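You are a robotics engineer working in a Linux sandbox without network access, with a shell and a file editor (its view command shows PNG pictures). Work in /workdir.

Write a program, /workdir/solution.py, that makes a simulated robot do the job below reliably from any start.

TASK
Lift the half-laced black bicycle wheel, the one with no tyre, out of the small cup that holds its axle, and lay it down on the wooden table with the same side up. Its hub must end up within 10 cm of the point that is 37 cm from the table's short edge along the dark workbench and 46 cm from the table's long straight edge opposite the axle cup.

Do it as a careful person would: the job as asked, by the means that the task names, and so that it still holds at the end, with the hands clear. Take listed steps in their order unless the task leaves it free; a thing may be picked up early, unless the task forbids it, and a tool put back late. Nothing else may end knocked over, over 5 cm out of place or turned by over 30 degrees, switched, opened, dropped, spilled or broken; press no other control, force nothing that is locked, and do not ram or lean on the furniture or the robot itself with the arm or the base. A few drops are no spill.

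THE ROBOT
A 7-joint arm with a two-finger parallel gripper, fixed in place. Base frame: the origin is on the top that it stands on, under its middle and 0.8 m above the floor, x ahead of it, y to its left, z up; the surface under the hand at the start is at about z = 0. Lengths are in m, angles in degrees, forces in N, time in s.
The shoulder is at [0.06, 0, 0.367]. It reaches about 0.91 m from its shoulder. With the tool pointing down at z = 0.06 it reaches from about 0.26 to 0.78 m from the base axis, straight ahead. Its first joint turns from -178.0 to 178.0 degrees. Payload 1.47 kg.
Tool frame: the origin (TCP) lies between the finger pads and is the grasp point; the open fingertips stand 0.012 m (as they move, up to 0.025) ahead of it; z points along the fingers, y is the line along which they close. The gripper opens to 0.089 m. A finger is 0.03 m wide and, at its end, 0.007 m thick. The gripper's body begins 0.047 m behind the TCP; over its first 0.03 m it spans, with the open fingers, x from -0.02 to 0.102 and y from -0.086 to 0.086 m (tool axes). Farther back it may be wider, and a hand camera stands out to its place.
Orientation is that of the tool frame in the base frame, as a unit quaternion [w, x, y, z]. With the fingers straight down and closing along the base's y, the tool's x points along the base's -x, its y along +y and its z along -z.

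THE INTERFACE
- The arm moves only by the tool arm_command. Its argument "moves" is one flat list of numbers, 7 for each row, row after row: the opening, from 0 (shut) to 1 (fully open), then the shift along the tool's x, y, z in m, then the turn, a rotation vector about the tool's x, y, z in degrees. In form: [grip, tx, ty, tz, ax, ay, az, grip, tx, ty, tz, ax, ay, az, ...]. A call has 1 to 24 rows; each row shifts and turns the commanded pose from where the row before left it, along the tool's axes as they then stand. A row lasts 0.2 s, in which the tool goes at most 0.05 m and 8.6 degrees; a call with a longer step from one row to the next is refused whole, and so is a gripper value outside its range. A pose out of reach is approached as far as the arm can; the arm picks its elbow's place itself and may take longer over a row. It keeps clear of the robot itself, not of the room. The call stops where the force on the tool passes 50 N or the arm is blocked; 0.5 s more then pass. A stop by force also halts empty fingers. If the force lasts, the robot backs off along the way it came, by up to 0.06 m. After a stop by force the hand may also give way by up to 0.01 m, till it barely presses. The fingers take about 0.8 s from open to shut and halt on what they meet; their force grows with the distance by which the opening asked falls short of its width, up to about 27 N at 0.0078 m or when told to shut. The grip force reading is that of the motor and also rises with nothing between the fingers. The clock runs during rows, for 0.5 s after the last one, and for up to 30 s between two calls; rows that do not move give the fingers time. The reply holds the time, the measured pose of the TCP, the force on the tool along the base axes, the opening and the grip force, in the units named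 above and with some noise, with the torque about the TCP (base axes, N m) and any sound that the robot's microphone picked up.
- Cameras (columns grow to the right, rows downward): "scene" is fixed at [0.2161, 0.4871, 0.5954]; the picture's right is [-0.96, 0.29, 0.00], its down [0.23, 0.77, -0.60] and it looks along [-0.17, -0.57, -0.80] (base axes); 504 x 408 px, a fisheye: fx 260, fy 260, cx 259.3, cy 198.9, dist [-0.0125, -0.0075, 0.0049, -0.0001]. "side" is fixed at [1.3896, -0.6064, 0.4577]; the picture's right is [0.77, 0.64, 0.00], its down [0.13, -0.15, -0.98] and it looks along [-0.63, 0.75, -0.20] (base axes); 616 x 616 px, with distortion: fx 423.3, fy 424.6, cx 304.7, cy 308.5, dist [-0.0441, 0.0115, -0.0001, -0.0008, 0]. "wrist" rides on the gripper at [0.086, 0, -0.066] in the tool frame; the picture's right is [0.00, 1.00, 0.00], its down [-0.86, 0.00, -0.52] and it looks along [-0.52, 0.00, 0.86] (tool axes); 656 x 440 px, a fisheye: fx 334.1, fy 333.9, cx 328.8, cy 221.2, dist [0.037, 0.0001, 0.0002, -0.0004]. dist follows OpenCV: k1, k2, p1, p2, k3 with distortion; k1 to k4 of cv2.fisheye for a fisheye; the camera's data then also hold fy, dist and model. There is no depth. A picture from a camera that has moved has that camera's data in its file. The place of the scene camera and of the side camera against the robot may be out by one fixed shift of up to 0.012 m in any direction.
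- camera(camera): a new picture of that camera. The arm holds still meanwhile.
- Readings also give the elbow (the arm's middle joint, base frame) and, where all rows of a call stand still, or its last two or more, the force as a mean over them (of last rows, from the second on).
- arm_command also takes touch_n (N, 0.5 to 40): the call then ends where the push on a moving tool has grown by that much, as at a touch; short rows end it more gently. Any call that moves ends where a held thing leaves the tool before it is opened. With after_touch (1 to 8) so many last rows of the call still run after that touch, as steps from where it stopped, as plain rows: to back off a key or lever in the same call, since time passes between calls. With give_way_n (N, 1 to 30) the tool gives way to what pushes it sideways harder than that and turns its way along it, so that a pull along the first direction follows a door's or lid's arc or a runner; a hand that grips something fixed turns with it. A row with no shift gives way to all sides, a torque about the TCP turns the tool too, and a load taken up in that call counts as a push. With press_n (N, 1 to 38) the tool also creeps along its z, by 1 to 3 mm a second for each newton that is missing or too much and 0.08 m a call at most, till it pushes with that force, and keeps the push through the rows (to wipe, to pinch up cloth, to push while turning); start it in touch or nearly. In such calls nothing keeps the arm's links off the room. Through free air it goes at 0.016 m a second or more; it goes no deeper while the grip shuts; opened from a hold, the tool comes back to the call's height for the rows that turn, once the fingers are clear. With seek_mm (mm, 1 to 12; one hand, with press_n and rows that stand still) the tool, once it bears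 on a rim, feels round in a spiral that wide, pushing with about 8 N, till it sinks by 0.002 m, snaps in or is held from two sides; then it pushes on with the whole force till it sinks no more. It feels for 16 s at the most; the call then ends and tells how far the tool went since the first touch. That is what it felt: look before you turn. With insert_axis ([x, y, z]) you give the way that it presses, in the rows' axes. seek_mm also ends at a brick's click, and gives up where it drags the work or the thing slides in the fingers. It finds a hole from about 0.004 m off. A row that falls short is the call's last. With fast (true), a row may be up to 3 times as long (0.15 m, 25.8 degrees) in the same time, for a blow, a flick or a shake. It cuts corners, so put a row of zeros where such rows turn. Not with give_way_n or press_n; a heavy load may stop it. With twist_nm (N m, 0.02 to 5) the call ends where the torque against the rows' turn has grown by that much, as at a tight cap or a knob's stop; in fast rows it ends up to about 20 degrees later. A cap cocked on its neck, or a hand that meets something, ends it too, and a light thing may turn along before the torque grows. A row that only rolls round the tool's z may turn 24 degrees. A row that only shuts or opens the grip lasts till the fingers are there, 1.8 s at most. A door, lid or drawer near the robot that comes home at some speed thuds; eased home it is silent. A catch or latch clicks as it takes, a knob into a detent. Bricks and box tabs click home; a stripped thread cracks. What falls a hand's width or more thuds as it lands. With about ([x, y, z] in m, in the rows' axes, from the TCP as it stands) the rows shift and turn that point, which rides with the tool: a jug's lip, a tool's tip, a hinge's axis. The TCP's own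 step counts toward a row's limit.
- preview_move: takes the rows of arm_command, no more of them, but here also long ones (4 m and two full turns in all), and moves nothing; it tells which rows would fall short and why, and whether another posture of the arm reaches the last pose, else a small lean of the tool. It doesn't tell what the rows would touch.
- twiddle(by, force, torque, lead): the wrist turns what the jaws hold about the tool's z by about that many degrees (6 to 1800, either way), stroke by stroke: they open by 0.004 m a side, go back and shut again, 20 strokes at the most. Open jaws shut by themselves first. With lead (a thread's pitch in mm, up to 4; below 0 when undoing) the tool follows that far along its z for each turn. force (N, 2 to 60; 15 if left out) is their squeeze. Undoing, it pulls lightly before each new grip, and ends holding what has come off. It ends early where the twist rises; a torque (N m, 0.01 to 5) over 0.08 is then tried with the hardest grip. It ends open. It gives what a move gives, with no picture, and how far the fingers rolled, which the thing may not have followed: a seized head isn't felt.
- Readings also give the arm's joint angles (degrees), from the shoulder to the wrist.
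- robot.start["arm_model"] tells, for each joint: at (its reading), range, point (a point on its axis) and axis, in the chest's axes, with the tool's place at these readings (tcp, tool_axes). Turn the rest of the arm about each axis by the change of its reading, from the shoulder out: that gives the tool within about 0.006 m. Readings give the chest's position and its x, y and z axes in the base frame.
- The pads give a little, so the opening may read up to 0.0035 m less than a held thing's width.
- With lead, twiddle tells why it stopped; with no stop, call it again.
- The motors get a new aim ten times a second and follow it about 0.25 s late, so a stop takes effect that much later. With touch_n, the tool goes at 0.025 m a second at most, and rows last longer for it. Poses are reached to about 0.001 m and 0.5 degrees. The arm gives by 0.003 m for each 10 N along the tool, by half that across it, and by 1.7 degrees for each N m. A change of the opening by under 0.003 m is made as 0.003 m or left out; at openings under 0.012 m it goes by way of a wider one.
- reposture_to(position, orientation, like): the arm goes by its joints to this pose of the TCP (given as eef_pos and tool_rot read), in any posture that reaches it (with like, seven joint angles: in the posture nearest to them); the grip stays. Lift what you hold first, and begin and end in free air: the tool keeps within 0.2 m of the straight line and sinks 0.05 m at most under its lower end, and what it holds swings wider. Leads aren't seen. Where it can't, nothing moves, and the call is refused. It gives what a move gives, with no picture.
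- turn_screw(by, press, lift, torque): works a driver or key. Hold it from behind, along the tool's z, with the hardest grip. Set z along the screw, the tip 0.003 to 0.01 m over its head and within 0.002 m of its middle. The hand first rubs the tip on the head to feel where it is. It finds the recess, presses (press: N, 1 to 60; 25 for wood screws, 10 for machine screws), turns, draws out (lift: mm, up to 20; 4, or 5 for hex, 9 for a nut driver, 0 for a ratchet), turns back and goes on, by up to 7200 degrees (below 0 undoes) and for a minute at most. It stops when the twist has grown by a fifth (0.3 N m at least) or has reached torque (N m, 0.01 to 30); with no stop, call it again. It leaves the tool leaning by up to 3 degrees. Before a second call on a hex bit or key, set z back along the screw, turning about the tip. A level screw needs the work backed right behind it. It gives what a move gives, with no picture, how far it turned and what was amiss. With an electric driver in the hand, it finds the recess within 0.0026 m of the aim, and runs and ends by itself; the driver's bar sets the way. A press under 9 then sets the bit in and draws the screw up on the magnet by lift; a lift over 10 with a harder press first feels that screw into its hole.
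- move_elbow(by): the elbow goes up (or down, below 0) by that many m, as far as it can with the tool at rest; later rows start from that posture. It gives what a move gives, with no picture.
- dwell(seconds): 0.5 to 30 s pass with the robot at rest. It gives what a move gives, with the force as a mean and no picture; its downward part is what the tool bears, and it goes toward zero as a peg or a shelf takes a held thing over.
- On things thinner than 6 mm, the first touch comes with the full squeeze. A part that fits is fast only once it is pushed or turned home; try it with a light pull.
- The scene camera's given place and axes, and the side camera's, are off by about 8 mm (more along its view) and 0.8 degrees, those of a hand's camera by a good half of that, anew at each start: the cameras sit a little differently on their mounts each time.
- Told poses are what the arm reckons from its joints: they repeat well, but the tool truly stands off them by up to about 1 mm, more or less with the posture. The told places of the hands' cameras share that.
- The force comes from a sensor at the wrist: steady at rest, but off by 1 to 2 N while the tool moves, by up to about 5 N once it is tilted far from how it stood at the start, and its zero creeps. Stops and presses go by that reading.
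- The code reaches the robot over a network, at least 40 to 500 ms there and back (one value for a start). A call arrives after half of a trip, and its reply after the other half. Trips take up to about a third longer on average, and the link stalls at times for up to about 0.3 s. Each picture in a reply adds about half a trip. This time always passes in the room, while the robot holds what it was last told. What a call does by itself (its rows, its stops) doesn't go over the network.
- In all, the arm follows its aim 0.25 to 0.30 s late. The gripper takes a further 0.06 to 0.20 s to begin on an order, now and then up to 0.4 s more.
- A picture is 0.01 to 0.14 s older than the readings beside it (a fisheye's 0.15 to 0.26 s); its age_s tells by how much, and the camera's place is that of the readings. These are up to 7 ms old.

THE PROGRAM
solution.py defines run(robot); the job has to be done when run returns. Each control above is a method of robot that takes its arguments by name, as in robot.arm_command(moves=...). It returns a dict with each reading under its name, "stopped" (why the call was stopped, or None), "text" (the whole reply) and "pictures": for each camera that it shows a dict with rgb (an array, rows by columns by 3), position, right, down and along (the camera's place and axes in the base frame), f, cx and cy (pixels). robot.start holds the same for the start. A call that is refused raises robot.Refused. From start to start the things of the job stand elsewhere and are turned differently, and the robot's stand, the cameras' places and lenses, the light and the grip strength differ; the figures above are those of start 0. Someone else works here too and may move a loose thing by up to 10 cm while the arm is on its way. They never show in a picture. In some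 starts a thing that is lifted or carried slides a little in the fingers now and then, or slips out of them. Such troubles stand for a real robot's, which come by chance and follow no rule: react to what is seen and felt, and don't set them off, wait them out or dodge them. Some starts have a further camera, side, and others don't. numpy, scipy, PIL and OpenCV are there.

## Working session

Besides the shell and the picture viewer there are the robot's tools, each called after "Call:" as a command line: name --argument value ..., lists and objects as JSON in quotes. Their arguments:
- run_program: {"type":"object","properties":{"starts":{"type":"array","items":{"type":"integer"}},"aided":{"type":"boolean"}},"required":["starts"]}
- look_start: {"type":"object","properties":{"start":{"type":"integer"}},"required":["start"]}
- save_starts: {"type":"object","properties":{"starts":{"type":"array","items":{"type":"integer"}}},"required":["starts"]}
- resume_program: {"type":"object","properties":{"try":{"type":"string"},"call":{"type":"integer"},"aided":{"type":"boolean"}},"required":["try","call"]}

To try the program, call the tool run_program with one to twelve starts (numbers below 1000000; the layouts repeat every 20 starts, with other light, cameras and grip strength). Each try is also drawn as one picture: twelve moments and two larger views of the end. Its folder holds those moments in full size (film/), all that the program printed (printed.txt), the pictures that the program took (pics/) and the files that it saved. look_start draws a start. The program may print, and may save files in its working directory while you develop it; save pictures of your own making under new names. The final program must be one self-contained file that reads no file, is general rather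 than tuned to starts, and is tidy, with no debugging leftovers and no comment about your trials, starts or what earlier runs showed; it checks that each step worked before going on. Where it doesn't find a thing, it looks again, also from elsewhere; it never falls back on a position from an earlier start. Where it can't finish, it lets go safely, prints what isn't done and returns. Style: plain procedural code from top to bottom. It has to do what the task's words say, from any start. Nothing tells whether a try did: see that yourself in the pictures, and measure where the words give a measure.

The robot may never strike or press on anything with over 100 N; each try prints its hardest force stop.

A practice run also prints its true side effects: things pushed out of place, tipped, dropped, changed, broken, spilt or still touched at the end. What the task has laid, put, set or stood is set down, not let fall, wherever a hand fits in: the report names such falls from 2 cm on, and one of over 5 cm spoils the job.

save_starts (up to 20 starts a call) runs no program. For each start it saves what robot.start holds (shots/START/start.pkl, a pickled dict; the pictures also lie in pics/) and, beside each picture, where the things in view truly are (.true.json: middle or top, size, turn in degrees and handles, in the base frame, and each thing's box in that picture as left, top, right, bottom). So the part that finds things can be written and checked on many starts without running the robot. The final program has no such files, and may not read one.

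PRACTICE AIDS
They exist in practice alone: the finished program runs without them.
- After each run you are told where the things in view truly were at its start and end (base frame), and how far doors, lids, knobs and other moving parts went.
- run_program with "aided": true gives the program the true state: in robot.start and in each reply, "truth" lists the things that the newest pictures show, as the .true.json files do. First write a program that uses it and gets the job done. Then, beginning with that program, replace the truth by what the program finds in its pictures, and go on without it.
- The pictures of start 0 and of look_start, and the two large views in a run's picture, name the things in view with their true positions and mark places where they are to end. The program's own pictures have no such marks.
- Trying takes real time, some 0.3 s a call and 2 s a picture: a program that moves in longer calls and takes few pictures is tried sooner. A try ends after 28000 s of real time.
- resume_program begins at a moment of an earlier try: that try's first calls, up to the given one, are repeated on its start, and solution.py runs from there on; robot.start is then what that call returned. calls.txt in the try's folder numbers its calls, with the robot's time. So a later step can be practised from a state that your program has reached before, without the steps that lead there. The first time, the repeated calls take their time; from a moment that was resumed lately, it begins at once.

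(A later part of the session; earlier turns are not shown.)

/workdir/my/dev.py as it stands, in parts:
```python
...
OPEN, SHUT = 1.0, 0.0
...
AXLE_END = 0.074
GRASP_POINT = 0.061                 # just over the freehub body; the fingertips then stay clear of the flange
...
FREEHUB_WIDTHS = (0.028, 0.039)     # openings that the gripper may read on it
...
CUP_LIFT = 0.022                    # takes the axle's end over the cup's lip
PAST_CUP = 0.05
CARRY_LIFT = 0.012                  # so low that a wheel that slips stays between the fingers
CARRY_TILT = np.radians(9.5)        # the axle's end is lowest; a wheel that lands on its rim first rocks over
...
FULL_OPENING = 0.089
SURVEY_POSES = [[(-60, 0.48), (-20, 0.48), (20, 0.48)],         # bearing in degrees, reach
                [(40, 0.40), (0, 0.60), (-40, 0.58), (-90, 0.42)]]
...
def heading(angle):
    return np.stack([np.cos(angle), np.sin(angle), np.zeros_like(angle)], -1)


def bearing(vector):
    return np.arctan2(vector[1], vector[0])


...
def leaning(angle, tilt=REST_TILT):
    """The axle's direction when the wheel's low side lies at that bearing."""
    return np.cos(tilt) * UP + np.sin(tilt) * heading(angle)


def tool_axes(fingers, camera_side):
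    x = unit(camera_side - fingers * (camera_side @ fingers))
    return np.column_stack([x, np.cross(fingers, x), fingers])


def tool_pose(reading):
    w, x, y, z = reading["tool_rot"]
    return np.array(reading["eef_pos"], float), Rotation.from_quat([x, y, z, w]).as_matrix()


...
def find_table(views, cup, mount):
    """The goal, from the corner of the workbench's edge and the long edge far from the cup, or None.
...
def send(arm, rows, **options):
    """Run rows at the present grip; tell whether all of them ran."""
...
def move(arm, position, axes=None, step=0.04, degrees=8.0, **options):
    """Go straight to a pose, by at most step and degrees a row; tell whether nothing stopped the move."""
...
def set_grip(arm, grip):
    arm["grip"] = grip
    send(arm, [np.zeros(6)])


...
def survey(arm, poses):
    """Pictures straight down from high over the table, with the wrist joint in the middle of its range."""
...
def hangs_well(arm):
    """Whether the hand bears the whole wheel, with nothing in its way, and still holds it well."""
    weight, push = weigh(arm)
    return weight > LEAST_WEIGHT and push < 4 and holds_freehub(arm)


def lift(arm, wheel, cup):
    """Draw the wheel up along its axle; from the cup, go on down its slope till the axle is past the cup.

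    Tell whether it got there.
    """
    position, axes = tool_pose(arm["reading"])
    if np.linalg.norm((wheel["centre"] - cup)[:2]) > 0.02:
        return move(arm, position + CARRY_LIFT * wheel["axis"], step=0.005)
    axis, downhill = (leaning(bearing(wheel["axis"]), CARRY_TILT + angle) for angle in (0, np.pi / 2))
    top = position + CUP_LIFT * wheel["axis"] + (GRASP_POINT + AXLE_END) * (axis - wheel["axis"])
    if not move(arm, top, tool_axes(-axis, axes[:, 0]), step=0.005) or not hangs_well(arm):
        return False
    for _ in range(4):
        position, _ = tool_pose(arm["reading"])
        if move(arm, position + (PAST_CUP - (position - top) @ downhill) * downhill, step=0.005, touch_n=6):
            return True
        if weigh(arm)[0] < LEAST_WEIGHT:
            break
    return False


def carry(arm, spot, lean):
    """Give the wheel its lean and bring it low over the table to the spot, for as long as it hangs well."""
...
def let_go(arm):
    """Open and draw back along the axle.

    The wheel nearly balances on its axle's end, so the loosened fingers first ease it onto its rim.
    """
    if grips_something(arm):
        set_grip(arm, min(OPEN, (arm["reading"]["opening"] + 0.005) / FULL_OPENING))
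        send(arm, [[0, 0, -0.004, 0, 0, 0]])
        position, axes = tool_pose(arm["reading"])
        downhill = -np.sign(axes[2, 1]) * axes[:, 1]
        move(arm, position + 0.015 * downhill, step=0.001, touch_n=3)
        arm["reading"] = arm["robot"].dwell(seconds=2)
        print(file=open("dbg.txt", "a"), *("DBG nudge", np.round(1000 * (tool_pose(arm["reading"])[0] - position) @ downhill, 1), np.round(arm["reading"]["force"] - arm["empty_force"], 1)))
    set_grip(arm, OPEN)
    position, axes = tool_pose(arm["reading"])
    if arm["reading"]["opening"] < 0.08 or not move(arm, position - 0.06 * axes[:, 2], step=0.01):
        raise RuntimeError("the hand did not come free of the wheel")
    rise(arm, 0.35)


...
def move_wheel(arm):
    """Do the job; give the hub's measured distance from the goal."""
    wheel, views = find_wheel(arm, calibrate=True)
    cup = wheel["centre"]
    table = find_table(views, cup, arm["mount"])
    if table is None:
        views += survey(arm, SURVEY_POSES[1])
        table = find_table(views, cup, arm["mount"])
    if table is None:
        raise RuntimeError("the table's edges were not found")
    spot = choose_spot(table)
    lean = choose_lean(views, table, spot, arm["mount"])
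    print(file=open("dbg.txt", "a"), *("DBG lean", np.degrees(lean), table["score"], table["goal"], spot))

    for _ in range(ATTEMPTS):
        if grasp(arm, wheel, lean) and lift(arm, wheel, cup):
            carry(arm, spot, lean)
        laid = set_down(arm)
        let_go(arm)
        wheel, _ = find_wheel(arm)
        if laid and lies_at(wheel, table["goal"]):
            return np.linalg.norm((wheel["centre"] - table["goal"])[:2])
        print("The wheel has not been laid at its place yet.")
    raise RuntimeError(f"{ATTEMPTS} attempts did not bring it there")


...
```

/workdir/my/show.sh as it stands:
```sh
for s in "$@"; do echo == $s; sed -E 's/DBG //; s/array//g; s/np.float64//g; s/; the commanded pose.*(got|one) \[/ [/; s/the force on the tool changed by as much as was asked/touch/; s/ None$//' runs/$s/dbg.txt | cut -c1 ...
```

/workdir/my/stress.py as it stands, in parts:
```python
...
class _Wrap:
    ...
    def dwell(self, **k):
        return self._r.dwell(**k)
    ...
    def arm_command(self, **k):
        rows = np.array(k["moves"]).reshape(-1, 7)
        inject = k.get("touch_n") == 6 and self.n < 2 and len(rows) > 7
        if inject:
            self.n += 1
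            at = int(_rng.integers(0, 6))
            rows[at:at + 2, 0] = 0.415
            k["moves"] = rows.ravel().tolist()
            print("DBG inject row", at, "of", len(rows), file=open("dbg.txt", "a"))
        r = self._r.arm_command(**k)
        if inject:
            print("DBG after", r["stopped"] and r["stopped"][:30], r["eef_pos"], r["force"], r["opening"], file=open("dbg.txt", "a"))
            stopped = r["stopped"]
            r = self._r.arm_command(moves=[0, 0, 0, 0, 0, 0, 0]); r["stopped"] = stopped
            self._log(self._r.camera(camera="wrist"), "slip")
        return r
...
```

```bash
cd /workdir && python - <<'E'
s=open('my/dev.py').read()
a=s.index('def lift(arm'); b=s.index('    for _ in range(4):\n        position, _ = tool_pose')
s=s[:a]+'''def lift(arm, wheel, in_cup):
    """Draw the wheel up along its axle; at the cup, go on down its slope till the axle is past the cup.

    in_cup is the wheel's pose in the cup. Tell whether the wheel got there.
    """
    position, axes = tool_pose(arm["reading"])
    offset = wheel["centre"] - in_cup["centre"]
    if np.linalg.norm(offset[:2]) > 0.025:
        return move(arm, position + CARRY_LIFT * wheel["axis"], step=0.005)
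    axis, downhill = (leaning(bearing(in_cup["axis"]), CARRY_TILT + angle) for angle in (0, np.pi / 2))
    top = position + (CUP_LIFT - offset[2]) * wheel["axis"] + (GRASP_POINT + AXLE_END) * (axis - wheel["axis"])
    if not move(arm, top, tool_axes(-axis, axes[:, 0]), step=0.005, degrees=0.8) or not hangs_well(arm):
        return False
'''+s[b:]
s=s.replace('''    cup = wheel["centre"]
    table = find_table(views, cup, arm["mount"])
    if table is None:
        views += survey(arm, SURVEY_POSES[1])
        table = find_table(views, cup, arm["mount"])
''','''    in_cup = wheel
    table = find_table(views, in_cup["centre"], arm["mount"])
    if table is None:
        views += survey(arm, SURVEY_POSES[1])
        table = find_table(views, in_cup["centre"], arm["mount"])
''')
s=s.replace("lift(arm, wheel, cup)","lift(arm, wheel, in_cup)")
s=s.replace('''        downhill = -np.sign(axes[2, 1]) * axes[:, 1]
        move(arm, position + 0.015 * downhill, step=0.001, touch_n=3)
''','''        to_low_side = heading(bearing(-np.sign(axes[2, 1]) * axes[:, 1]))
        move(arm, position + 0.015 * to_low_side, step=0.001, touch_n=3)
''').replace("- position) @ downhill, 1)","- position) @ to_low_side, 1)")
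open('my/dev.py','w').write(s)
E
sed -i 's/at = int(_rng.integers(0, 6))/at = int(_rng.integers(1, 8))/; s/len(rows) > 7/len(rows) > 8/' my/stress.py
cat my/dev.py my/stress.py > solution.py; python -c "import solution"; rm -rf __pycache__; sed -n '/^def hangs_well/,/^def lies_at/p' my/dev.py
```

```text
def hangs_well(arm):
    """Whether the hand bears the whole wheel, with nothing in its way, and still holds it well."""
    weight, push = weigh(arm)
    return weight > LEAST_WEIGHT and push < 4 and holds_freehub(arm)


def lift(arm, wheel, in_cup):
    """Draw the wheel up along its axle; at the cup, go on down its slope till the axle is past the cup.

    in_cup is the wheel's pose in the cup. Tell whether the wheel got there.
    """
    position, axes = tool_pose(arm["reading"])
    offset = wheel["centre"] - in_cup["centre"]
    if np.linalg.norm(offset[:2]) > 0.025:
        return move(arm, position + CARRY_LIFT * wheel["axis"], step=0.005)
    axis, downhill = (leaning(bearing(in_cup["axis"]), CARRY_TILT + angle) for angle in (0, np.pi / 2))
    top = position + (CUP_LIFT - offset[2]) * wheel["axis"] + (GRASP_POINT + AXLE_END) * (axis - wheel["axis"])
    if not move(arm, top, tool_axes(-axis, axes[:, 0]), step=0.005, degrees=0.8) or not hangs_well(arm):
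        return False
    for _ in range(4):
        position, _ = tool_pose(arm["reading"])
        if move(arm, position + (PAST_CUP - (position - top) @ downhill) * downhill, step=0.005, touch_n=6):
            return True
        if weigh(arm)[0] < LEAST_WEIGHT:
            break
    return False


def carry(arm, spot, lean):
    """Give the wheel its lean and bring it low over the table to the spot, for as long as it hangs well."""
    axis = leaning(lean, CARRY_TILT)
    end = spot + REST_HEIGHT * UP + (GRASP_POINT + CARRY_LIFT) * axis
    end_axes = tool_axes(-axis, tool_pose(arm["reading"])[1][:, 0])
    for _ in range(15):
        position, axes = tool_pose(arm["reading"])
        distance = np.linalg.norm(end - position)
        if distance < 0.005 or not hangs_well(arm):
            return
        swing = axis + axes[:, 2]
        if np.linalg.norm(swing) > np.radians(3):
            target = position + (GRASP_POINT + AXLE_END) * swing
        else:
            target = np.append((position + min(1.0, 0.115 / distance) * (end - position))[:2], end[2])
        move(arm, target, end_axes, step=0.005, degrees=0.8, touch_n=6)


def grips_something(arm):
    return arm["grip"] == SHUT and arm["reading"]["opening"] > 0.005


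def set_down(arm):
    """Lower the wheel along its axle till it touches, then creep straight down till the hand bears nothing.

    Tell whether the wheel was held all the way down.
    """
    if not grips_something(arm):
        return False
    hanging = weigh(arm)[0] > LEAST_WEIGHT
    if hanging:
        position, axes = tool_pose(arm["reading"])
        way = position[2] - (REST_HEIGHT + GRASP_POINT - 0.012)
        move(arm, position + way * axes[:, 2], step=0.002, touch_n=4)
    for _ in range(20):
        weight, _ = weigh(arm)
        if weight < 1.0:
            return hanging and arm["reading"]["opening"] > FREEHUB_WIDTHS[0]
        move(arm, tool_pose(arm["reading"])[0] - (0.0004 + 0.00025 * weight) * UP)
    raise RuntimeError("the table did not take the wheel's weight")


def let_go(arm):
    """Open and draw back along the axle.

    The wheel nearly balances on its axle's end, so the loosened fingers first ease it onto its rim.
    """
    if grips_something(arm):
        set_grip(arm, min(OPEN, (arm["reading"]["opening"] + 0.005) / FULL_OPENING))
        send(arm, [[0, 0, -0.004, 0, 0, 0]])
        position, axes = tool_pose(arm["reading"])
        to_low_side = heading(bearing(-np.sign(axes[2, 1]) * axes[:, 1]))
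        move(arm, position + 0.015 * to_low_side, step=0.001, touch_n=3)
        arm["reading"] = arm["robot"].dwell(seconds=2)
        print(file=open("dbg.txt", "a"), *("DBG nudge", np.round(1000 * (tool_pose(arm["reading"])[0] - position) @ to_low_side, 1), np.round(arm["reading"]["force"] - arm["empty_force"], 1)))
    set_grip(arm, OPEN)
    position, axes = tool_pose(arm["reading"])
    if arm["reading"]["opening"] < 0.08 or not move(arm, position - 0.06 * axes[:, 2], step=0.01):
        raise RuntimeError("the hand did not come free of the wheel")
    rise(arm, 0.35)


def lies_at(wheel, goal):
```

Call:
run_program --starts '[4202,4204,4205,4206,4207,4208,4210,4211,4213,4215,4216,4218]' --aided true

```text
start 4202: the program ran to its end; ended at 276 s after 166 calls; force stops 0; side effects: none; picture: runs/029_start4202/film.png
truly, at the start (base frame, m): bicycle wheel middle [0.655, 0.185, 0.077], turned -64.0 degrees; lacing table top [0.226, -0.028, 0.0], turned -45.0 degrees
truly, at the end (base frame, m): bicycle wheel middle [0.504, -0.114, 0.074], turned -65.0 degrees; lacing table top [0.226, -0.028, 0.0], turned -45.0 degrees
The wheel has not been laid at its place yet.
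The wheel has not been laid at its place yet.
Done: the wheel lies on the table, its hub 2.9 cm from the goal.

start 4204: the program ran to its end; ended at 250 s after 164 calls; force stops 0; side effects: none; picture: runs/029_start4204/film.png
truly, at the start (base frame, m): bicycle wheel middle [0.655, 0.115, 0.077], turned -64.0 degrees; lacing table top [0.226, -0.099, 0.0], turned -45.0 degrees
truly, at the end (base frame, m): bicycle wheel middle [0.502, -0.197, 0.074], turned -65.0 degrees; lacing table top [0.226, -0.099, 0.0], turned -45.0 degrees
The wheel has not been laid at its place yet.
The wheel has not been laid at its place yet.
Done: the wheel lies on the table, its hub 2.5 cm from the goal.

start 4205: the program ran to its end; ended at 248 s after 168 calls; force stops 0; side effects: none; picture: runs/029_start4205/film.png
truly, at the start (base frame, m): bicycle wheel middle [0.69, 0.15, 0.077], turned -64.0 degrees; lacing table top [0.262, -0.064, 0.0], turned -45.0 degrees
truly, at the end (base frame, m): bicycle wheel middle [0.51, -0.165, 0.074], turned -64.0 degrees; lacing table top [0.262, -0.064, 0.0], turned -45.0 degrees
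The wheel has not been laid at its place yet.
The wheel has not been laid at its place yet.
Done: the wheel lies on the table, its hub 0.2 cm from the goal.

start 4206: the program ran to its end; ended at 243 s after 164 calls; force stops 0; side effects: none; picture: runs/029_start4206/film.png
truly, at the start (base frame, m): bicycle wheel middle [0.725, 0.115, 0.077], turned -64.0 degrees; lacing table top [0.297, -0.099, 0.0], turned -45.0 degrees
truly, at the end (base frame, m): bicycle wheel middle [0.549, -0.198, 0.074], turned -64.0 degrees; lacing table top [0.297, -0.099, 0.0], turned -45.0 degrees
The wheel has not been laid at its place yet.
The wheel has not been laid at its place yet.
Done: the wheel lies on the table, its hub 0.1 cm from the goal.

start 4207: the program ran to its end; ended at 253 s after 162 calls; force stops 0; side effects: none; picture: runs/029_start4207/film.png
truly, at the start (base frame, m): bicycle wheel middle [0.619, 0.15, 0.077], turned -64.0 degrees; lacing table top [0.191, -0.064, 0.0], turned -45.0 degrees
truly, at the end (base frame, m): bicycle wheel middle [0.485, -0.157, 0.074], turned -64.0 degrees; lacing table top [0.191, -0.064, 0.0], turned -45.0 degrees
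The wheel has not been laid at its place yet.
The wheel has not been laid at its place yet.
Done: the wheel lies on the table, its hub 4.3 cm from the goal.

start 4208: the program ran to its end; ended at 286 s after 158 calls; force stops 0; side effects: none; picture: runs/029_start4208/film.png
truly, at the start (base frame, m): bicycle wheel middle [0.655, 0.185, 0.077], turned -64.0 degrees; lacing table top [0.226, -0.028, 0.0], turned -45.0 degrees; spoke key middle [0.314, -0.497, 0.004], turned -45.0 degrees
truly, at the end (base frame, m): bicycle wheel middle [0.503, -0.117, 0.074], turned -18.0 degrees; lacing table top [0.226, -0.028, 0.0], turned -45.0 degrees
The wheel has not been laid at its place yet.
The wheel has not been laid at its place yet.
Done: the wheel lies on the table, its hub 3.0 cm from the goal.

start 4210: the program ran to its end; ended at 234 s after 164 calls; force stops 0; side effects: none; picture: runs/029_start4210/film.png
truly, at the start (base frame, m): bicycle wheel middle [0.69, 0.15, 0.077], turned -64.0 degrees; lacing table top [0.262, -0.064, 0.0], turned -45.0 degrees
truly, at the end (base frame, m): bicycle wheel middle [0.512, -0.161, 0.074], turned -63.0 degrees; lacing table top [0.262, -0.064, 0.0], turned -45.0 degrees
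The wheel has not been laid at its place yet.
The wheel has not been laid at its place yet.
Done: the wheel lies on the table, its hub 0.1 cm from the goal.

start 4211: the program ran to its end; ended at 289 s after 162 calls; force stops 0; side effects: none; picture: runs/029_start4211/film.png
truly, at the start (base frame, m): bicycle wheel middle [0.69, 0.15, 0.077], turned -64.0 degrees; lacing table top [0.262, -0.064, 0.0], turned -45.0 degrees
truly, at the end (base frame, m): bicycle wheel middle [0.509, -0.164, 0.074], turned -67.0 degrees; lacing table top [0.262, -0.064, 0.0], turned -45.0 degrees
The wheel has not been laid at its place yet.
The wheel has not been laid at its place yet.
Done: the wheel lies on the table, its hub 0.5 cm from the goal.

start 4213: the program ran to its end; ended at 278 s after 162 calls; force stops 1, the hardest at 50 N; side effects: none; picture: runs/029_start4213/film.png
truly, at the start (base frame, m): bicycle wheel middle [0.69, 0.15, 0.077], turned -64.0 degrees; lacing table top [0.262, -0.064, 0.0], turned -45.0 degrees
truly, at the end (base frame, m): bicycle wheel middle [0.521, -0.166, 0.074], turned -64.0 degrees; lacing table top [0.262, -0.064, 0.0], turned -45.0 degrees
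The wheel has not been laid at its place yet.
The wheel has not been laid at its place yet.
Done: the wheel lies on the table, its hub 1.0 cm from the goal.

start 4215: the program ran to its end; ended at 247 s after 162 calls; force stops 0; side effects: none; picture: runs/029_start4215/film.png
truly, at the start (base frame, m): bicycle wheel middle [0.619, 0.15, 0.077], turned -64.0 degrees; lacing table top [0.191, -0.064, 0.0], turned -45.0 degrees
truly, at the end (base frame, m): bicycle wheel middle [0.491, -0.157, 0.074], turned -65.0 degrees; lacing table top [0.191, -0.064, 0.0], turned -45.0 degrees
The wheel has not been laid at its place yet.
The wheel has not been laid at its place yet.
Done: the wheel lies on the table, its hub 5.1 cm from the goal.

start 4216: the program ran to its end; ended at 244 s after 164 calls; force stops 0; side effects: none; picture: runs/029_start4216/film.png
truly, at the start (base frame, m): bicycle wheel middle [0.69, 0.221, 0.077], turned -64.0 degrees; lacing table top [0.262, 0.007, 0.0], turned -45.0 degrees
truly, at the end (base frame, m): bicycle wheel middle [0.509, -0.092, 0.074], turned -66.0 degrees; lacing table top [0.262, 0.007, 0.0], turned -45.0 degrees
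The wheel has not been laid at its place yet.
The wheel has not been laid at its place yet.
Done: the wheel lies on the table, its hub 0.3 cm from the goal.

start 4218: the program ran to its end; ended at 254 s after 162 calls; force stops 0; side effects: none; picture: runs/029_start4218/film.png
truly, at the start (base frame, m): bicycle wheel middle [0.761, 0.15, 0.077], turned -64.0 degrees; lacing table top [0.332, -0.064, 0.0], turned -45.0 degrees; nipple dish middle [0.233, 0.248, 0.011], turned -45.0 degrees
truly, at the end (base frame, m): bicycle wheel middle [0.586, -0.161, 0.074], turned -65.0 degrees; lacing table top [0.332, -0.064, 0.0], turned -45.0 degrees
The wheel has not been laid at its place yet.
The wheel has not been laid at its place yet.
Done: the wheel lies on the table, its hub 0.2 cm from the goal.
```

```bash
cd /workdir && for d in runs/029_*; do bash my/show.sh $(basename $d) | grep "==\|inject\|after\|truth\|fine\|nudge" | sed -E 's/, \(\[[- 0-9.,]*\]\)\)$//; s/stopped in row/r/; s/the force on th?e?//' | cut -c1-90 | tr '\n' '|' | sed 's/|inject/\n  inject/g'; echo; done; bash my/show.sh 029_start4213 | cut -c1-170 | head -40
```

```text
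== 029_start4202|fine (([0.6548, 0.1852, 0.0765]), (-135.0), (10.8)
  inject row 2 of 11|after r 4: the force on [0.6403, 0.1716, 0.157] [0.0, -0.5, 0.6] 0.0372|truth slip [0.649, 0.178, 0.089] 9 [-0.045, 0.222]|nudge 15.3 [0.5 0.5 0.1]|fine (([0.644 , 0.1718, 0.0861]), (-133.0), (12.6)
  inject row 7 of 11|after r 9: the force on [0.6152, 0.143, 0.1543] [0.1, -0.1, 0.6] 0.0372|truth slip [0.623, 0.153, 0.074] 9 [-0.058, 0.207]|nudge 13.9 [ 0.1 -0.1 -0.3]|fine (([0.6207, 0.1499, 0.0736]), (-139.0), (10.3)|nudge 5.9 [ 0.3  0.  -0.3]|fine (([ 0.505 , -0.1148,  0.074 ]), (-126.0), (10.2)|
== 029_start4204|fine (([0.6551, 0.1151, 0.0774]), (-135.0), (10.9)
  inject row 2 of 11|after r 4: the force on [0.6404, 0.0991, 0.1579] [-0.4, -1.3, 0.6] 0.0375|truth slip [0.648, 0.106, 0.088] 9 [-0.046, 0.223]|nudge 14.8 [ 0.7  1.  -0.2]|fine (([0.6445, 0.1   , 0.0869]), (-133.0), (12.6)
  inject row 7 of 10|after r 9: the force on [0.6121, 0.0676, 0.1524] [-0.5, -0.8, 0.8] 0.0373|truth slip [0.619, 0.076, 0.074] 8 [-0.054, 0.203]|nudge 15.4 [1.8 1.7 0.3]|fine (([0.6169, 0.0741, 0.0744]), (-139.0), (10.4)|nudge 1.6 [0.1 0.2 0.1]|fine (([ 0.5028, -0.1964,  0.0747]), (-113.0), (10.3)|
== 029_start4205|fine (([0.6935, 0.1505, 0.0785]), (-136.0), (11.2)
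  inject row 5 of 11|after r 7: the force on [0.6694, 0.1272, 0.1579] [0.4, 0.4, 1.5] 0.0375|truth slip [0.675, 0.134, 0.074] 6 [-0.04, 0.189]|nudge 13.4 [ 0.  -0.1  0. ]|fine (([0.6745, 0.1317, 0.0756]), (-138.0), (10.6)
  inject row 2 of 24|after r 4: the force on [0.6603, 0.1142, 0.1477] [0.2, 0.0, 0.1] 0.0372|truth slip [0.666, 0.123, 0.074] 9 [-0.062, 0.211]|nudge 6.9 [ 0.3  0.4 -0.1]|fine (([0.6685, 0.122 , 0.0755]), (-139.0), (10.6)|nudge 6.6 [0.6 0.4 0.2]|fine (([ 0.515 , -0.1646,  0.0752]), (-141.0), (10.2)|
== 029_start4206|fine (([0.7248, 0.1159, 0.0769]), (-135.0), (10.9)
  inject row 4 of 11|after r 6: the force on [0.7036, 0.0937, 0.1559] [-0.8, -1.3, 0.6] 0.0378|truth slip [0.712, 0.101, 0.087] 9 [-0.045, 0.219]|nudge 15.0 [ 0.4  0.7 -0.2]|fine (([0.7115, 0.1   , 0.0739]), (-111.0), (0.3)
  inject row 5 of 10|after r 7: the force on [0.678, 0.0657, 0.154] [0.1, 0.2, -0.3] 0.0413|truth slip [0.686, 0.074, 0.074] 9 [-0.057, 0.206]|nudge 14.4 [ 1.9  1.9 -0.4]|fine (([0.6844, 0.0739, 0.0742]), (-139.0), (10.3)|nudge 4.0 [0.6 0.7 0.4]|fine (([ 0.549 , -0.1963,  0.0742]), (-139.0), (10.3)|
== 029_start4207|fine (([0.6187, 0.149 , 0.0773]), (-135.0), (11.0)
  inject row 2 of 10|after r 4: the force on [0.6043, 0.1352, 0.1582] [0.0, -0.3, 0.2] 0.0372|truth slip [0.612, 0.142, 0.088] 9 [-0.05, 0.227]|nudge 14.4 [0.5 0.6 0.4]|fine (([0.6073, 0.1347, 0.087 ]), (-133.0), (12.8)
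  inject row 5 of 11|after r 7: the force on [0.5843, 0.1139, 0.1562] [1.2, 0.5, 0.5] 0.0376|truth slip [0.593, 0.122, 0.074] 8 [-0.058, 0.207]|nudge 7.5 [ 0.1 -0.1  0. ]|fine (([0.5904, 0.1194, 0.0747]), (-138.0), (10.4)|nudge 6.4 [ 0.   0.3 -0.1]|fine (([ 0.4848, -0.1578,  0.075 ]), (-140.0), (10.3)|
== 029_start4208|fine (([0.6556, 0.1866, 0.0777]), (-135.0), (10.9)
  inject row 4 of 11|after r 6: the force on [0.6333, 0.1638, 0.1571] [-1.5, -1.8, 0.9] 0.0376|truth slip [0.641, 0.171, 0.087] 9 [-0.049, 0.223]|nudge 15.5 [-0.2 -0.2  0. ]|fine (([ 0.6064, -0.0295,  0.0756]), (-130.0), (10.5)
  inject row 4 of 23|after r 6: the force on [0.5829, -0.0519, 0.1482] [-0.1, 0.4, -0.2] 0.0368|truth slip [0.588, -0.041, 0.074] 9 [-0.071, 0.219]|nudge 6.0 [0.4 0.2 0.3]|fine (([ 0.5871, -0.0414,  0.0755]), (-152.0), (10.5)|nudge 5.5 [0.1 0.1 0.1]|fine (([ 0.5046, -0.1162,  0.0755]), (-125.0), (10.5)|
== 029_start4210|fine (([0.6909, 0.1511, 0.0774]), (-135.0), (10.8)
  inject row 3 of 11|after r 5: the force on [0.6718, 0.1306, 0.1592] [-1.6, -1.8, 1.3] 0.0377|truth slip [0.68, 0.138, 0.088] 9 [-0.048, 0.223]|nudge 14.4 [0.5 0.4 0.5]|fine (([0.6763, 0.1323, 0.0857]), (-133.0), (12.5)
  inject row 4 of 11|after r 6: the force on [0.6589, 0.1142, 0.157] [0.1, -0.1, 0.7] 0.0372|truth slip [0.668, 0.123, 0.074] 9 [-0.055, 0.204]|nudge 7.3 [0.4 0.2 0.2]|fine (([0.6661, 0.1213, 0.0745]), (-139.0), (10.3)|nudge 5.2 [-0.4 -0.3 -0.1]|fine (([ 0.5132, -0.1608,  0.0746]), (-139.0), (10.2)|
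== 029_start4211|fine (([0.689 , 0.1499, 0.0776]), (-135.0), (10.9)
  inject row 2 of 10|after r 4: the force on [0.6736, 0.1362, 0.1586] [0.5, -0.4, 0.5] 0.0371|truth slip [0.683, 0.143, 0.089] 9 [-0.045, 0.222]|nudge 15.2 [0.9 1.2 0.6]|fine (([0.6777, 0.1361, 0.0877]), (-133.0), (12.6)
  inject row 1 of 10|after r 3: the force on [0.668, 0.1268, 0.1595] [0.3, -0.9, 1.5] 0.0371|truth slip [0.675, 0.133, 0.074] 6 [-0.036, 0.185]|nudge 14.1 [0.4 0.5 0.4]|fine (([0.6708, 0.128 , 0.0749]), (-140.0), (10.4)|nudge 9.8 [-0.2  0.3 -0.3]|fine (([ 0.5095, -0.1648,  0.0752]), (-143.0), (10.3)|
== 029_start4213|fine (([0.6897, 0.1503, 0.0772]), (-136.0), (11.0)
  inject row 2 of 10|after r 4: the force on [0.6745, 0.1363, 0.1591] [-1.2, -0.3, -0.9] 0.0371|truth slip [0.684, 0.141, 0.089] 9 [-0.049, 0.226]|nudge 4.5 [-1.  -0.7  0.2]|fine (([0.6816, 0.1379, 0.0876]), (-133.0), (12.9)
  inject row 2 of 11|after r 4: the force on [0.6684, 0.126, 0.1565] [-0.2, -0.3, -0.1] 0.0371|truth slip [0.677, 0.132, 0.074] 6 [-0.039, 0.187]|stop r 1:  tool passed its limit at 50 N (the readings are from after the stop) [0.6677, 0|nudge 13.2 [ 1.7  1.6 -0.7]|fine (([0.6728, 0.1296, 0.0743]), (-140.0), (10.4)|nudge 3.9 [ 0.1  0.  -0.1]|fine (([ 0.5217, -0.1664,  0.0744]), (-101.0), (10.3)|
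== 029_start4215|fine (([0.6183, 0.1495, 0.076 ]), (-135.0), (10.7)
  inject row 6 of 11|after r 8: the force on [0.5906, 0.1234, 0.1539] [-0.3, 0.0, 0.2] 0.0371|truth slip [0.6, 0.133, 0.074] 9 [-0.063, 0.211]|nudge 11.5 [ 0.3 -0.3  0. ]|fine (([0.5975, 0.1309, 0.0732]), (-139.0), (10.2)
  inject row 1 of 23|after r 3: the force on [0.5854, 0.1167, 0.1443] [0.1, -0.3, 0.4] 0.0371|truth slip [0.595, 0.125, 0.074] 9 [-0.06, 0.209]|nudge 6.9 [-0.4  0.   0.1]|fine (([0.5925, 0.1225, 0.0731]), (-139.0), (10.2)|nudge 2.3 [0.  0.1 0.1]|fine (([ 0.492 , -0.1577,  0.0733]), (-106.0), (10.3)|
== 029_start4216|fine (([0.6914, 0.2197, 0.0769]), (-136.0), (11.0)
  inject row 1 of 10|after r 3: the force on [0.6776, 0.2059, 0.1554] [-1.1, -1.2, 1.6] 0.0375|truth slip [0.684, 0.213, 0.089] 9 [-0.049, 0.226]|nudge 14.4 [0.8 0.6 0.2]|fine (([0.681 , 0.2062, 0.0865]), (-133.0), (12.8)
  inject row 6 of 11|after r 8: the force on [0.6575, 0.1826, 0.1562] [0.0, 0.3, 0.3] 0.0372|truth slip [0.663, 0.194, 0.074] 8 [-0.05, 0.199]|nudge 14.3 [0.3 0.6 0.7]|fine (([0.6622, 0.1895, 0.0737]), (-140.0), (10.6)|nudge 7.1 [-0.3  0.1  0. ]|fine (([ 0.5121, -0.0935,  0.074 ]), (-142.0), (10.0)|
== 029_start4218|fine (([0.7618, 0.1503, 0.0764]), (-135.0), (10.8)
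  inject row 5 of 11|after r 7: the force on [0.7357, 0.1241, 0.1529] [0.5, -0.5, 0.4] 0.0374|truth slip [0.743, 0.133, 0.074] 8 [-0.051, 0.2]|nudge 8.6 [-0.8  0.   2.2]|fine (([0.7521, 0.1389, 0.0732]), (8.0), (0.1)
  inject row 3 of 11|after r 5: the force on [0.7288, 0.113, 0.1563] [0.7, -0.6, 0.8] 0.0385|truth slip [0.733, 0.125, 0.074] 8 [-0.047, 0.196]|nudge 14.5 [1.6 0.5 0.6]|fine (([0.7335, 0.1206, 0.0735]), (-136.0), (10.3)|nudge 5.6 [0.6 0.9 0.7]|fine (([ 0.5872, -0.1609,  0.0738]), (-139.0), (10.2)|
== 029_start4213
fine (([0.6897, 0.1503, 0.0772]), (-136.0), (11.0), ([ 5., -2., -1., -4., -4., -0.]))
shows 113 129 [0.  0.5]
lean -135.0 0.7436088955314734 [ 0.51288378 -0.16078928  0.        ] [ 0.51288378 -0.16078928  0.        ]
shows 80 88 [0.5 1. ]
weigh 45.4 [0.681, 0.1415, 0.1384] [0.1, -0.2, 0.1] [0.02, 0.02, 0.0] 0.0889 0.0
slide 0.004 33.2
weigh 52.3 [0.6801, 0.1416, 0.1598] [0.0, 0.0, -8.5] [-0.07, 0.09, -0.01] 0.0346 27.8
slide 0.003 31.1
inject row 2 of 10
after stopped in row 4: the force on [0.6745, 0.1363, 0.1591] [-1.2, -0.3, -0.9] 0.0371
truth slip [0.684, 0.141, 0.089] 9 [-0.049, 0.226]
stop stopped in row 4: touch [0.674, 0.1354, 0.1587] [-0.9, -1.2, 0.2] 0.0328
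weigh 58.8 [0.674, 0.1355, 0.1587] [-1.4, -1.1, 0.2] [-0.07, 0.01, -0.02] 0.0328 27.4
weigh 60.1 [0.674, 0.1355, 0.1587] [-1.3, -0.9, 0.0] [-0.08, 0.03, -0.03] 0.0328 27.4
weigh 61.4 [0.674, 0.1355, 0.1587] [-1.3, -1.0, 0.1] [-0.04, 0.04, -0.01] 0.0328 27.9
stop stopped in row 6: touch [0.6709, 0.1317, 0.1634] [-1.0, -0.7, 0.3] 0.0374
nudge 4.5 [-1.  -0.7  0.2]
fine (([0.6816, 0.1379, 0.0876]), (-133.0), (12.9), ([ 5., -2., -1., -4., -4., -0.]))
shows 106 128 [0.  0.5]
shows 74 84 [0.5   0.625]
weigh 118.2 [0.672, 0.1273, 0.1462] [0.0, 0.1, 0.2] [-0.02, 0.01, -0.01] 0.0889 0.1
slide 0.001 31.9
weigh 125.7 [0.6747, 0.1321, 0.1578] [0.0, -0.1, -8.6] [-0.05, 0.08, -0.01] 0.0349 28.1
slide 0.001 30.6
inject row 2 of 11
after stopped in row 4: the force on [0.6684, 0.126, 0.1565] [-0.2, -0.3, -0.1] 0.0371
truth slip [0.677, 0.132, 0.074] 6 [-0.039, 0.187]
stop stopped in row 4: touch [0.6675, 0.1247, 0.1581] [-1.5, -1.2, 3.0] 0.0245
weigh 132.3 [0.6676, 0.1247, 0.1581] [-1.4, -1.2, 2.8] [-0.16, 0.2, -0.01] 0.0245 27.5
weigh 133.6 [0.6676, 0.1247, 0.1581] [-1.2, -0.8, 3.2] [-0.24, 0.23, -0.02] 0.0245 27.2
weigh 134.9 [0.6675, 0.1247, 0.1581] [-1.5, -1.1, 3.0] [-0.18, 0.19, -0.01] 0.0245 28.0
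stop stopped in row 1: the force on the tool passed its limit at 50 N (the readings are from after the stop) [0.6677, 0.1238, 0.15
nudge 13.2 [ 1.7  1.6 -0.7]
fine (([0.6728, 0.1296, 0.0743]), (-140.0), (10.4), ([ 5., -2., -1., -4., -4., -0.]))
shows 115 130 [0.  0.5]
shows 78 84 [0.  0.5]
weigh 191.6 [0.6635, 0.1226, 0.1341] [-0.1, 0.0, 0.4] [-0.02, 0.01, 0.0] 0.0886 0.1
slide 0.003 32.6
weigh 198.5 [0.6617, 0.1214, 0.1456] [-0.2, 0.0, -8.6] [-0.07, 0.06, -0.01] 0.0349 27.4
```

```bash
cd /workdir && grep -h "50 N" runs/029_start4213/dbg.txt; bash my/show.sh 029_start4218 | sed -n 10,19p | cut -c1-120;  bash my/show.sh 029_start4206 | sed -n 10,19p | cut -c1-120; sed -n 76,92p runs/029_start4213/calls.txt | tr '\n' ';'
```

```text
DBG stop stopped in row 1: the force on the tool passed its limit at 50 N (the readings are from after the stop); the commanded pose is now the measured one [0.6677, 0.1238, 0.1593] [-0.5, -0.2, 2.5] 0.0205
inject row 5 of 11
after stopped in row 7: the force on [0.7357, 0.1241, 0.1529] [0.5, -0.5, 0.4] 0.0374
truth slip [0.743, 0.133, 0.074] 8 [-0.051, 0.2]
stop stopped in row 7: touch [0.735, 0.1241, 0.1516] [0.6, -0.4, 3.2] 0.0314
weigh 54.7 [0.735, 0.1241, 0.1516] [0.8, -0.3, 3.2] [0.06, 0.0, 0.0] 0.0314 28.1
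weigh 55.8 [0.735, 0.1241, 0.1516] [0.7, -0.4, 3.3] [0.08, -0.01, 0.01] 0.0314 28.2
weigh 57.0 [0.735, 0.1241, 0.1516] [0.8, -0.5, 3.2] [0.09, 0.01, 0.01] 0.0314 27.8
stop stopped in row 12: touch [0.7282, 0.1168, 0.1558] [0.3, -0.3, 2.9] 0.0359
nudge 8.6 [-0.8  0.   2.2]
fine (([0.7521, 0.1389, 0.0732]), (8.0), (0.1), ([  2.,  -1.,   3.,   1.,  -2., -11.]))
inject row 4 of 11
after stopped in row 6: the force on [0.7036, 0.0937, 0.1559] [-0.8, -1.3, 0.6] 0.0378
truth slip [0.712, 0.101, 0.087] 9 [-0.045, 0.219]
stop stopped in row 6: touch [0.703, 0.0937, 0.1554] [-0.7, -1.4, 0.7] 0.0333
weigh 51.1 [0.703, 0.0936, 0.1553] [-0.6, -1.3, 0.4] [0.02, 0.08, 0.01] 0.0333 26.7
weigh 52.2 [0.703, 0.0936, 0.1553] [-0.5, -1.0, 0.3] [-0.02, 0.11, 0.01] 0.0333 26.8
weigh 53.3 [0.703, 0.0936, 0.1553] [-0.7, -1.1, 0.3] [-0.01, 0.07, 0.01] 0.0333 27.1
nudge 15.0 [ 0.4  0.7 -0.2]
fine (([0.7115, 0.1   , 0.0739]), (-111.0), (0.3), ([ 3., -3.,  2., -7.,  1., -3.]))
shows 121 128 [0.5 0.5]
76 127.0 s dwell;77 127.3 s camera;78 129.1 s arm_command;79 130.5 s arm_command;80 130.9 s camera;81 132.3 s dwell;82 133.6 s dwell;83 134.9 s dwell;84 136.1 s arm_command;85 137.1 s arm_command;86 141.2 s arm_command;87 144.0 s dwell;88 145.7 s arm_command;89 147.7 s arm_command;90 149.4 s arm_command;91 150.6 s arm_command;92 153.5 s reposture_to;
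```

```bash
cd /workdir && python - <<'E'
s=open('my/dev.py').read()
a=s.index('def lift(arm'); b=s.index('def carry(arm')
s=s[:a]+'''def lift(arm, wheel, in_cup):
    """Draw the wheel up along its axle; tell whether nothing stopped it. in_cup is its pose in the cup.

    At the cup it goes on down its slope, and only a firm push stops that: it must not be left on the cup's lip.
    """
    position, axes = tool_pose(arm["reading"])
    offset = wheel["centre"] - in_cup["centre"]
    if np.linalg.norm(offset[:2]) > 0.025:
        return move(arm, position + CARRY_LIFT * wheel["axis"], step=0.005)
    axis, downhill = (leaning(bearing(in_cup["axis"]), CARRY_TILT + angle) for angle in (0, np.pi / 2))
    top = position + (CUP_LIFT - offset[2]) * wheel["axis"] + (GRASP_POINT + AXLE_END) * (axis - wheel["axis"])
    if not move(arm, top, tool_axes(-axis, axes[:, 0]), step=0.005, degrees=0.8) or not hangs_well(arm):
        return False
    return move(arm, top + PAST_CUP * downhill, step=0.005, touch_n=18)


'''+s[b:]
a=s.index('        set_grip(arm, min(OPEN, (arm["reading"]["opening"]'); b=s.index('        arm["reading"] = arm["robot"].dwell(seconds=2)')
s=s[:a]+'''        opening = arm["reading"]["opening"]
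        set_grip(arm, min(OPEN, (opening + 0.005) / FULL_OPENING))
        if opening < FREEHUB_WIDTHS[0]:     # on the axle's cap, the fingertips may stand on the freehub body
            send(arm, [[0, 0, -0.006, 0, 0, 0]])
        position, axes = tool_pose(arm["reading"])
        downhill = -np.sign(axes[2, 1]) * axes[:, 1]
        move(arm, position + 0.015 * downhill, step=0.001, touch_n=3)
'''+s[b:]
s=s.replace("- position) @ to_low_side, 1)","- position) @ downhill, 1)")
open('my/dev.py','w').write(s)
E
sed -i 's/k.get("touch_n") == 6 and/k.get("touch_n") in (6, 18) and/; s/at = int(_rng.integers(1, 8))/at = int(_rng.integers(0, 7))/' my/stress.py
cat my/dev.py my/stress.py > solution.py; python -c "import solution"; rm -rf __pycache__
```

```text
(no output)
```

Call:
run_program --starts '[4202,4204,4205,4206,4207,4208,4210,4211,4213,4215,4216,4218]' --aided true

```text
start 4202: the program ran to its end; ended at 475 s after 289 calls; force stops 0; side effects: none; picture: runs/030_start4202/film.png
truly, at the start (base frame, m): bicycle wheel middle [0.655, 0.185, 0.077], turned -64.0 degrees; lacing table top [0.226, -0.028, 0.0], turned -45.0 degrees
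truly, at the end (base frame, m): bicycle wheel middle [0.51, -0.114, 0.074], turned -64.0 degrees; lacing table top [0.226, -0.028, 0.0], turned -45.0 degrees
The wheel has not been laid at its place yet.
The wheel has not been laid at its place yet.
The wheel has not been laid at its place yet.
The wheel has not been laid at its place yet.
The wheel has not been laid at its place yet.
Done: the wheel lies on the table, its hub 3.5 cm from the goal.

start 4204: the program ran to its end; ended at 253 s after 167 calls; force stops 0; side effects: none; picture: runs/030_start4204/film.png
truly, at the start (base frame, m): bicycle wheel middle [0.655, 0.115, 0.077], turned -64.0 degrees; lacing table top [0.226, -0.099, 0.0], turned -45.0 degrees
truly, at the end (base frame, m): bicycle wheel middle [0.499, -0.195, 0.074], turned -64.0 degrees; lacing table top [0.226, -0.099, 0.0], turned -45.0 degrees
The wheel has not been laid at its place yet.
The wheel has not been laid at its place yet.
Done: the wheel lies on the table, its hub 2.1 cm from the goal.

start 4205: the program ran to its end; ended at 258 s after 177 calls; force stops 0; side effects: none; picture: runs/030_start4205/film.png
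truly, at the start (base frame, m): bicycle wheel middle [0.69, 0.15, 0.077], turned -64.0 degrees; lacing table top [0.262, -0.064, 0.0], turned -45.0 degrees
truly, at the end (base frame, m): bicycle wheel middle [0.52, -0.168, 0.074], turned -64.0 degrees; lacing table top [0.262, -0.064, 0.0], turned -45.0 degrees
The wheel has not been laid at its place yet.
The wheel has not been laid at its place yet.
Done: the wheel lies on the table, its hub 0.9 cm from the goal.

start 4206: the program ran to its end; ended at 236 s after 161 calls; force stops 0; side effects: none; picture: runs/030_start4206/film.png
truly, at the start (base frame, m): bicycle wheel middle [0.725, 0.115, 0.077], turned -64.0 degrees; lacing table top [0.297, -0.099, 0.0], turned -45.0 degrees
truly, at the end (base frame, m): bicycle wheel middle [0.546, -0.19, 0.074], turned -64.0 degrees; lacing table top [0.297, -0.099, 0.0], turned -45.0 degrees
The wheel has not been laid at its place yet.
The wheel has not been laid at its place yet.
Done: the wheel lies on the table, its hub 0.6 cm from the goal.

start 4207: the program ran to its end; ended at 254 s after 167 calls; force stops 0; side effects: none; picture: runs/030_start4207/film.png
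truly, at the start (base frame, m): bicycle wheel middle [0.619, 0.15, 0.077], turned -64.0 degrees; lacing table top [0.191, -0.064, 0.0], turned -45.0 degrees
truly, at the end (base frame, m): bicycle wheel middle [0.483, -0.153, 0.074], turned -67.0 degrees; lacing table top [0.191, -0.064, 0.0], turned -45.0 degrees
The wheel has not been laid at its place yet.
The wheel has not been laid at its place yet.
Done: the wheel lies on the table, its hub 4.2 cm from the goal.

start 4208: the program ran to its end; ended at 297 s after 164 calls; force stops 0; side effects: none; picture: runs/030_start4208/film.png
truly, at the start (base frame, m): bicycle wheel middle [0.655, 0.185, 0.077], turned -64.0 degrees; lacing table top [0.226, -0.028, 0.0], turned -45.0 degrees; spoke key middle [0.314, -0.497, 0.004], turned -45.0 degrees
truly, at the end (base frame, m): bicycle wheel middle [0.506, -0.118, 0.074], turned -62.0 degrees; lacing table top [0.226, -0.028, 0.0], turned -45.0 degrees
The wheel has not been laid at its place yet.
The wheel has not been laid at its place yet.
Done: the wheel lies on the table, its hub 3.2 cm from the goal.

start 4210: the program ran to its end; ended at 228 s after 159 calls; force stops 0; side effects: none; picture: runs/030_start4210/film.png
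truly, at the start (base frame, m): bicycle wheel middle [0.69, 0.15, 0.077], turned -64.0 degrees; lacing table top [0.262, -0.064, 0.0], turned -45.0 degrees
truly, at the end (base frame, m): bicycle wheel middle [0.512, -0.16, 0.074], turned -64.0 degrees; lacing table top [0.262, -0.064, 0.0], turned -45.0 degrees
The wheel has not been laid at its place yet.
The wheel has not been laid at its place yet.
Done: the wheel lies on the table, its hub 0.1 cm from the goal.

start 4211: the program ran to its end; ended at 283 s after 159 calls; force stops 0; side effects: none; picture: runs/030_start4211/film.png
truly, at the start (base frame, m): bicycle wheel middle [0.69, 0.15, 0.077], turned -64.0 degrees; lacing table top [0.262, -0.064, 0.0], turned -45.0 degrees
truly, at the end (base frame, m): bicycle wheel middle [0.517, -0.166, 0.074], turned -65.0 degrees; lacing table top [0.262, -0.064, 0.0], turned -45.0 degrees
The wheel has not been laid at its place yet.
The wheel has not been laid at its place yet.
Done: the wheel lies on the table, its hub 0.7 cm from the goal.

start 4213: the program ran to its end; ended at 288 s after 171 calls; force stops 0; side effects: none; picture: runs/030_start4213/film.png
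truly, at the start (base frame, m): bicycle wheel middle [0.69, 0.15, 0.077], turned -64.0 degrees; lacing table top [0.262, -0.064, 0.0], turned -45.0 degrees
truly, at the end (base frame, m): bicycle wheel middle [0.512, -0.16, 0.074], turned -65.0 degrees; lacing table top [0.262, -0.064, 0.0], turned -45.0 degrees
The wheel has not been laid at its place yet.
The wheel has not been laid at its place yet.
Done: the wheel lies on the table, its hub 0.1 cm from the goal.

start 4215: the program ran to its end; ended at 247 s after 160 calls; force stops 0; side effects: none; picture: runs/030_start4215/film.png
truly, at the start (base frame, m): bicycle wheel middle [0.619, 0.15, 0.077], turned -64.0 degrees; lacing table top [0.191, -0.064, 0.0], turned -45.0 degrees
truly, at the end (base frame, m): bicycle wheel middle [0.488, -0.155, 0.074], turned -64.0 degrees; lacing table top [0.191, -0.064, 0.0], turned -45.0 degrees
The wheel has not been laid at its place yet.
The wheel has not been laid at its place yet.
Done: the wheel lies on the table, its hub 4.7 cm from the goal.

start 4216: the program ran to its end; ended at 238 s after 159 calls; force stops 0; side effects: none; picture: runs/030_start4216/film.png
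truly, at the start (base frame, m): bicycle wheel middle [0.69, 0.221, 0.077], turned -64.0 degrees; lacing table top [0.262, 0.007, 0.0], turned -45.0 degrees
truly, at the end (base frame, m): bicycle wheel middle [0.526, -0.069, 0.074], turned -68.0 degrees; lacing table top [0.262, 0.007, 0.0], turned -45.0 degrees
The wheel has not been laid at its place yet.
The wheel has not been laid at its place yet.
Done: the wheel lies on the table, its hub 2.4 cm from the goal.

start 4218: the program ran to its end; ended at 257 s after 171 calls; force stops 0; side effects: none; picture: runs/030_start4218/film.png
truly, at the start (base frame, m): bicycle wheel middle [0.761, 0.15, 0.077], turned -64.0 degrees; lacing table top [0.332, -0.064, 0.0], turned -45.0 degrees; nipple dish middle [0.233, 0.248, 0.011], turned -45.0 degrees
truly, at the end (base frame, m): bicycle wheel middle [0.585, -0.163, 0.074], turned -66.0 degrees; lacing table top [0.332, -0.064, 0.0], turned -45.0 degrees
The wheel has not been laid at its place yet.
The wheel has not been laid at its place yet.
Done: the wheel lies on the table, its hub 0.2 cm from the goal.
```

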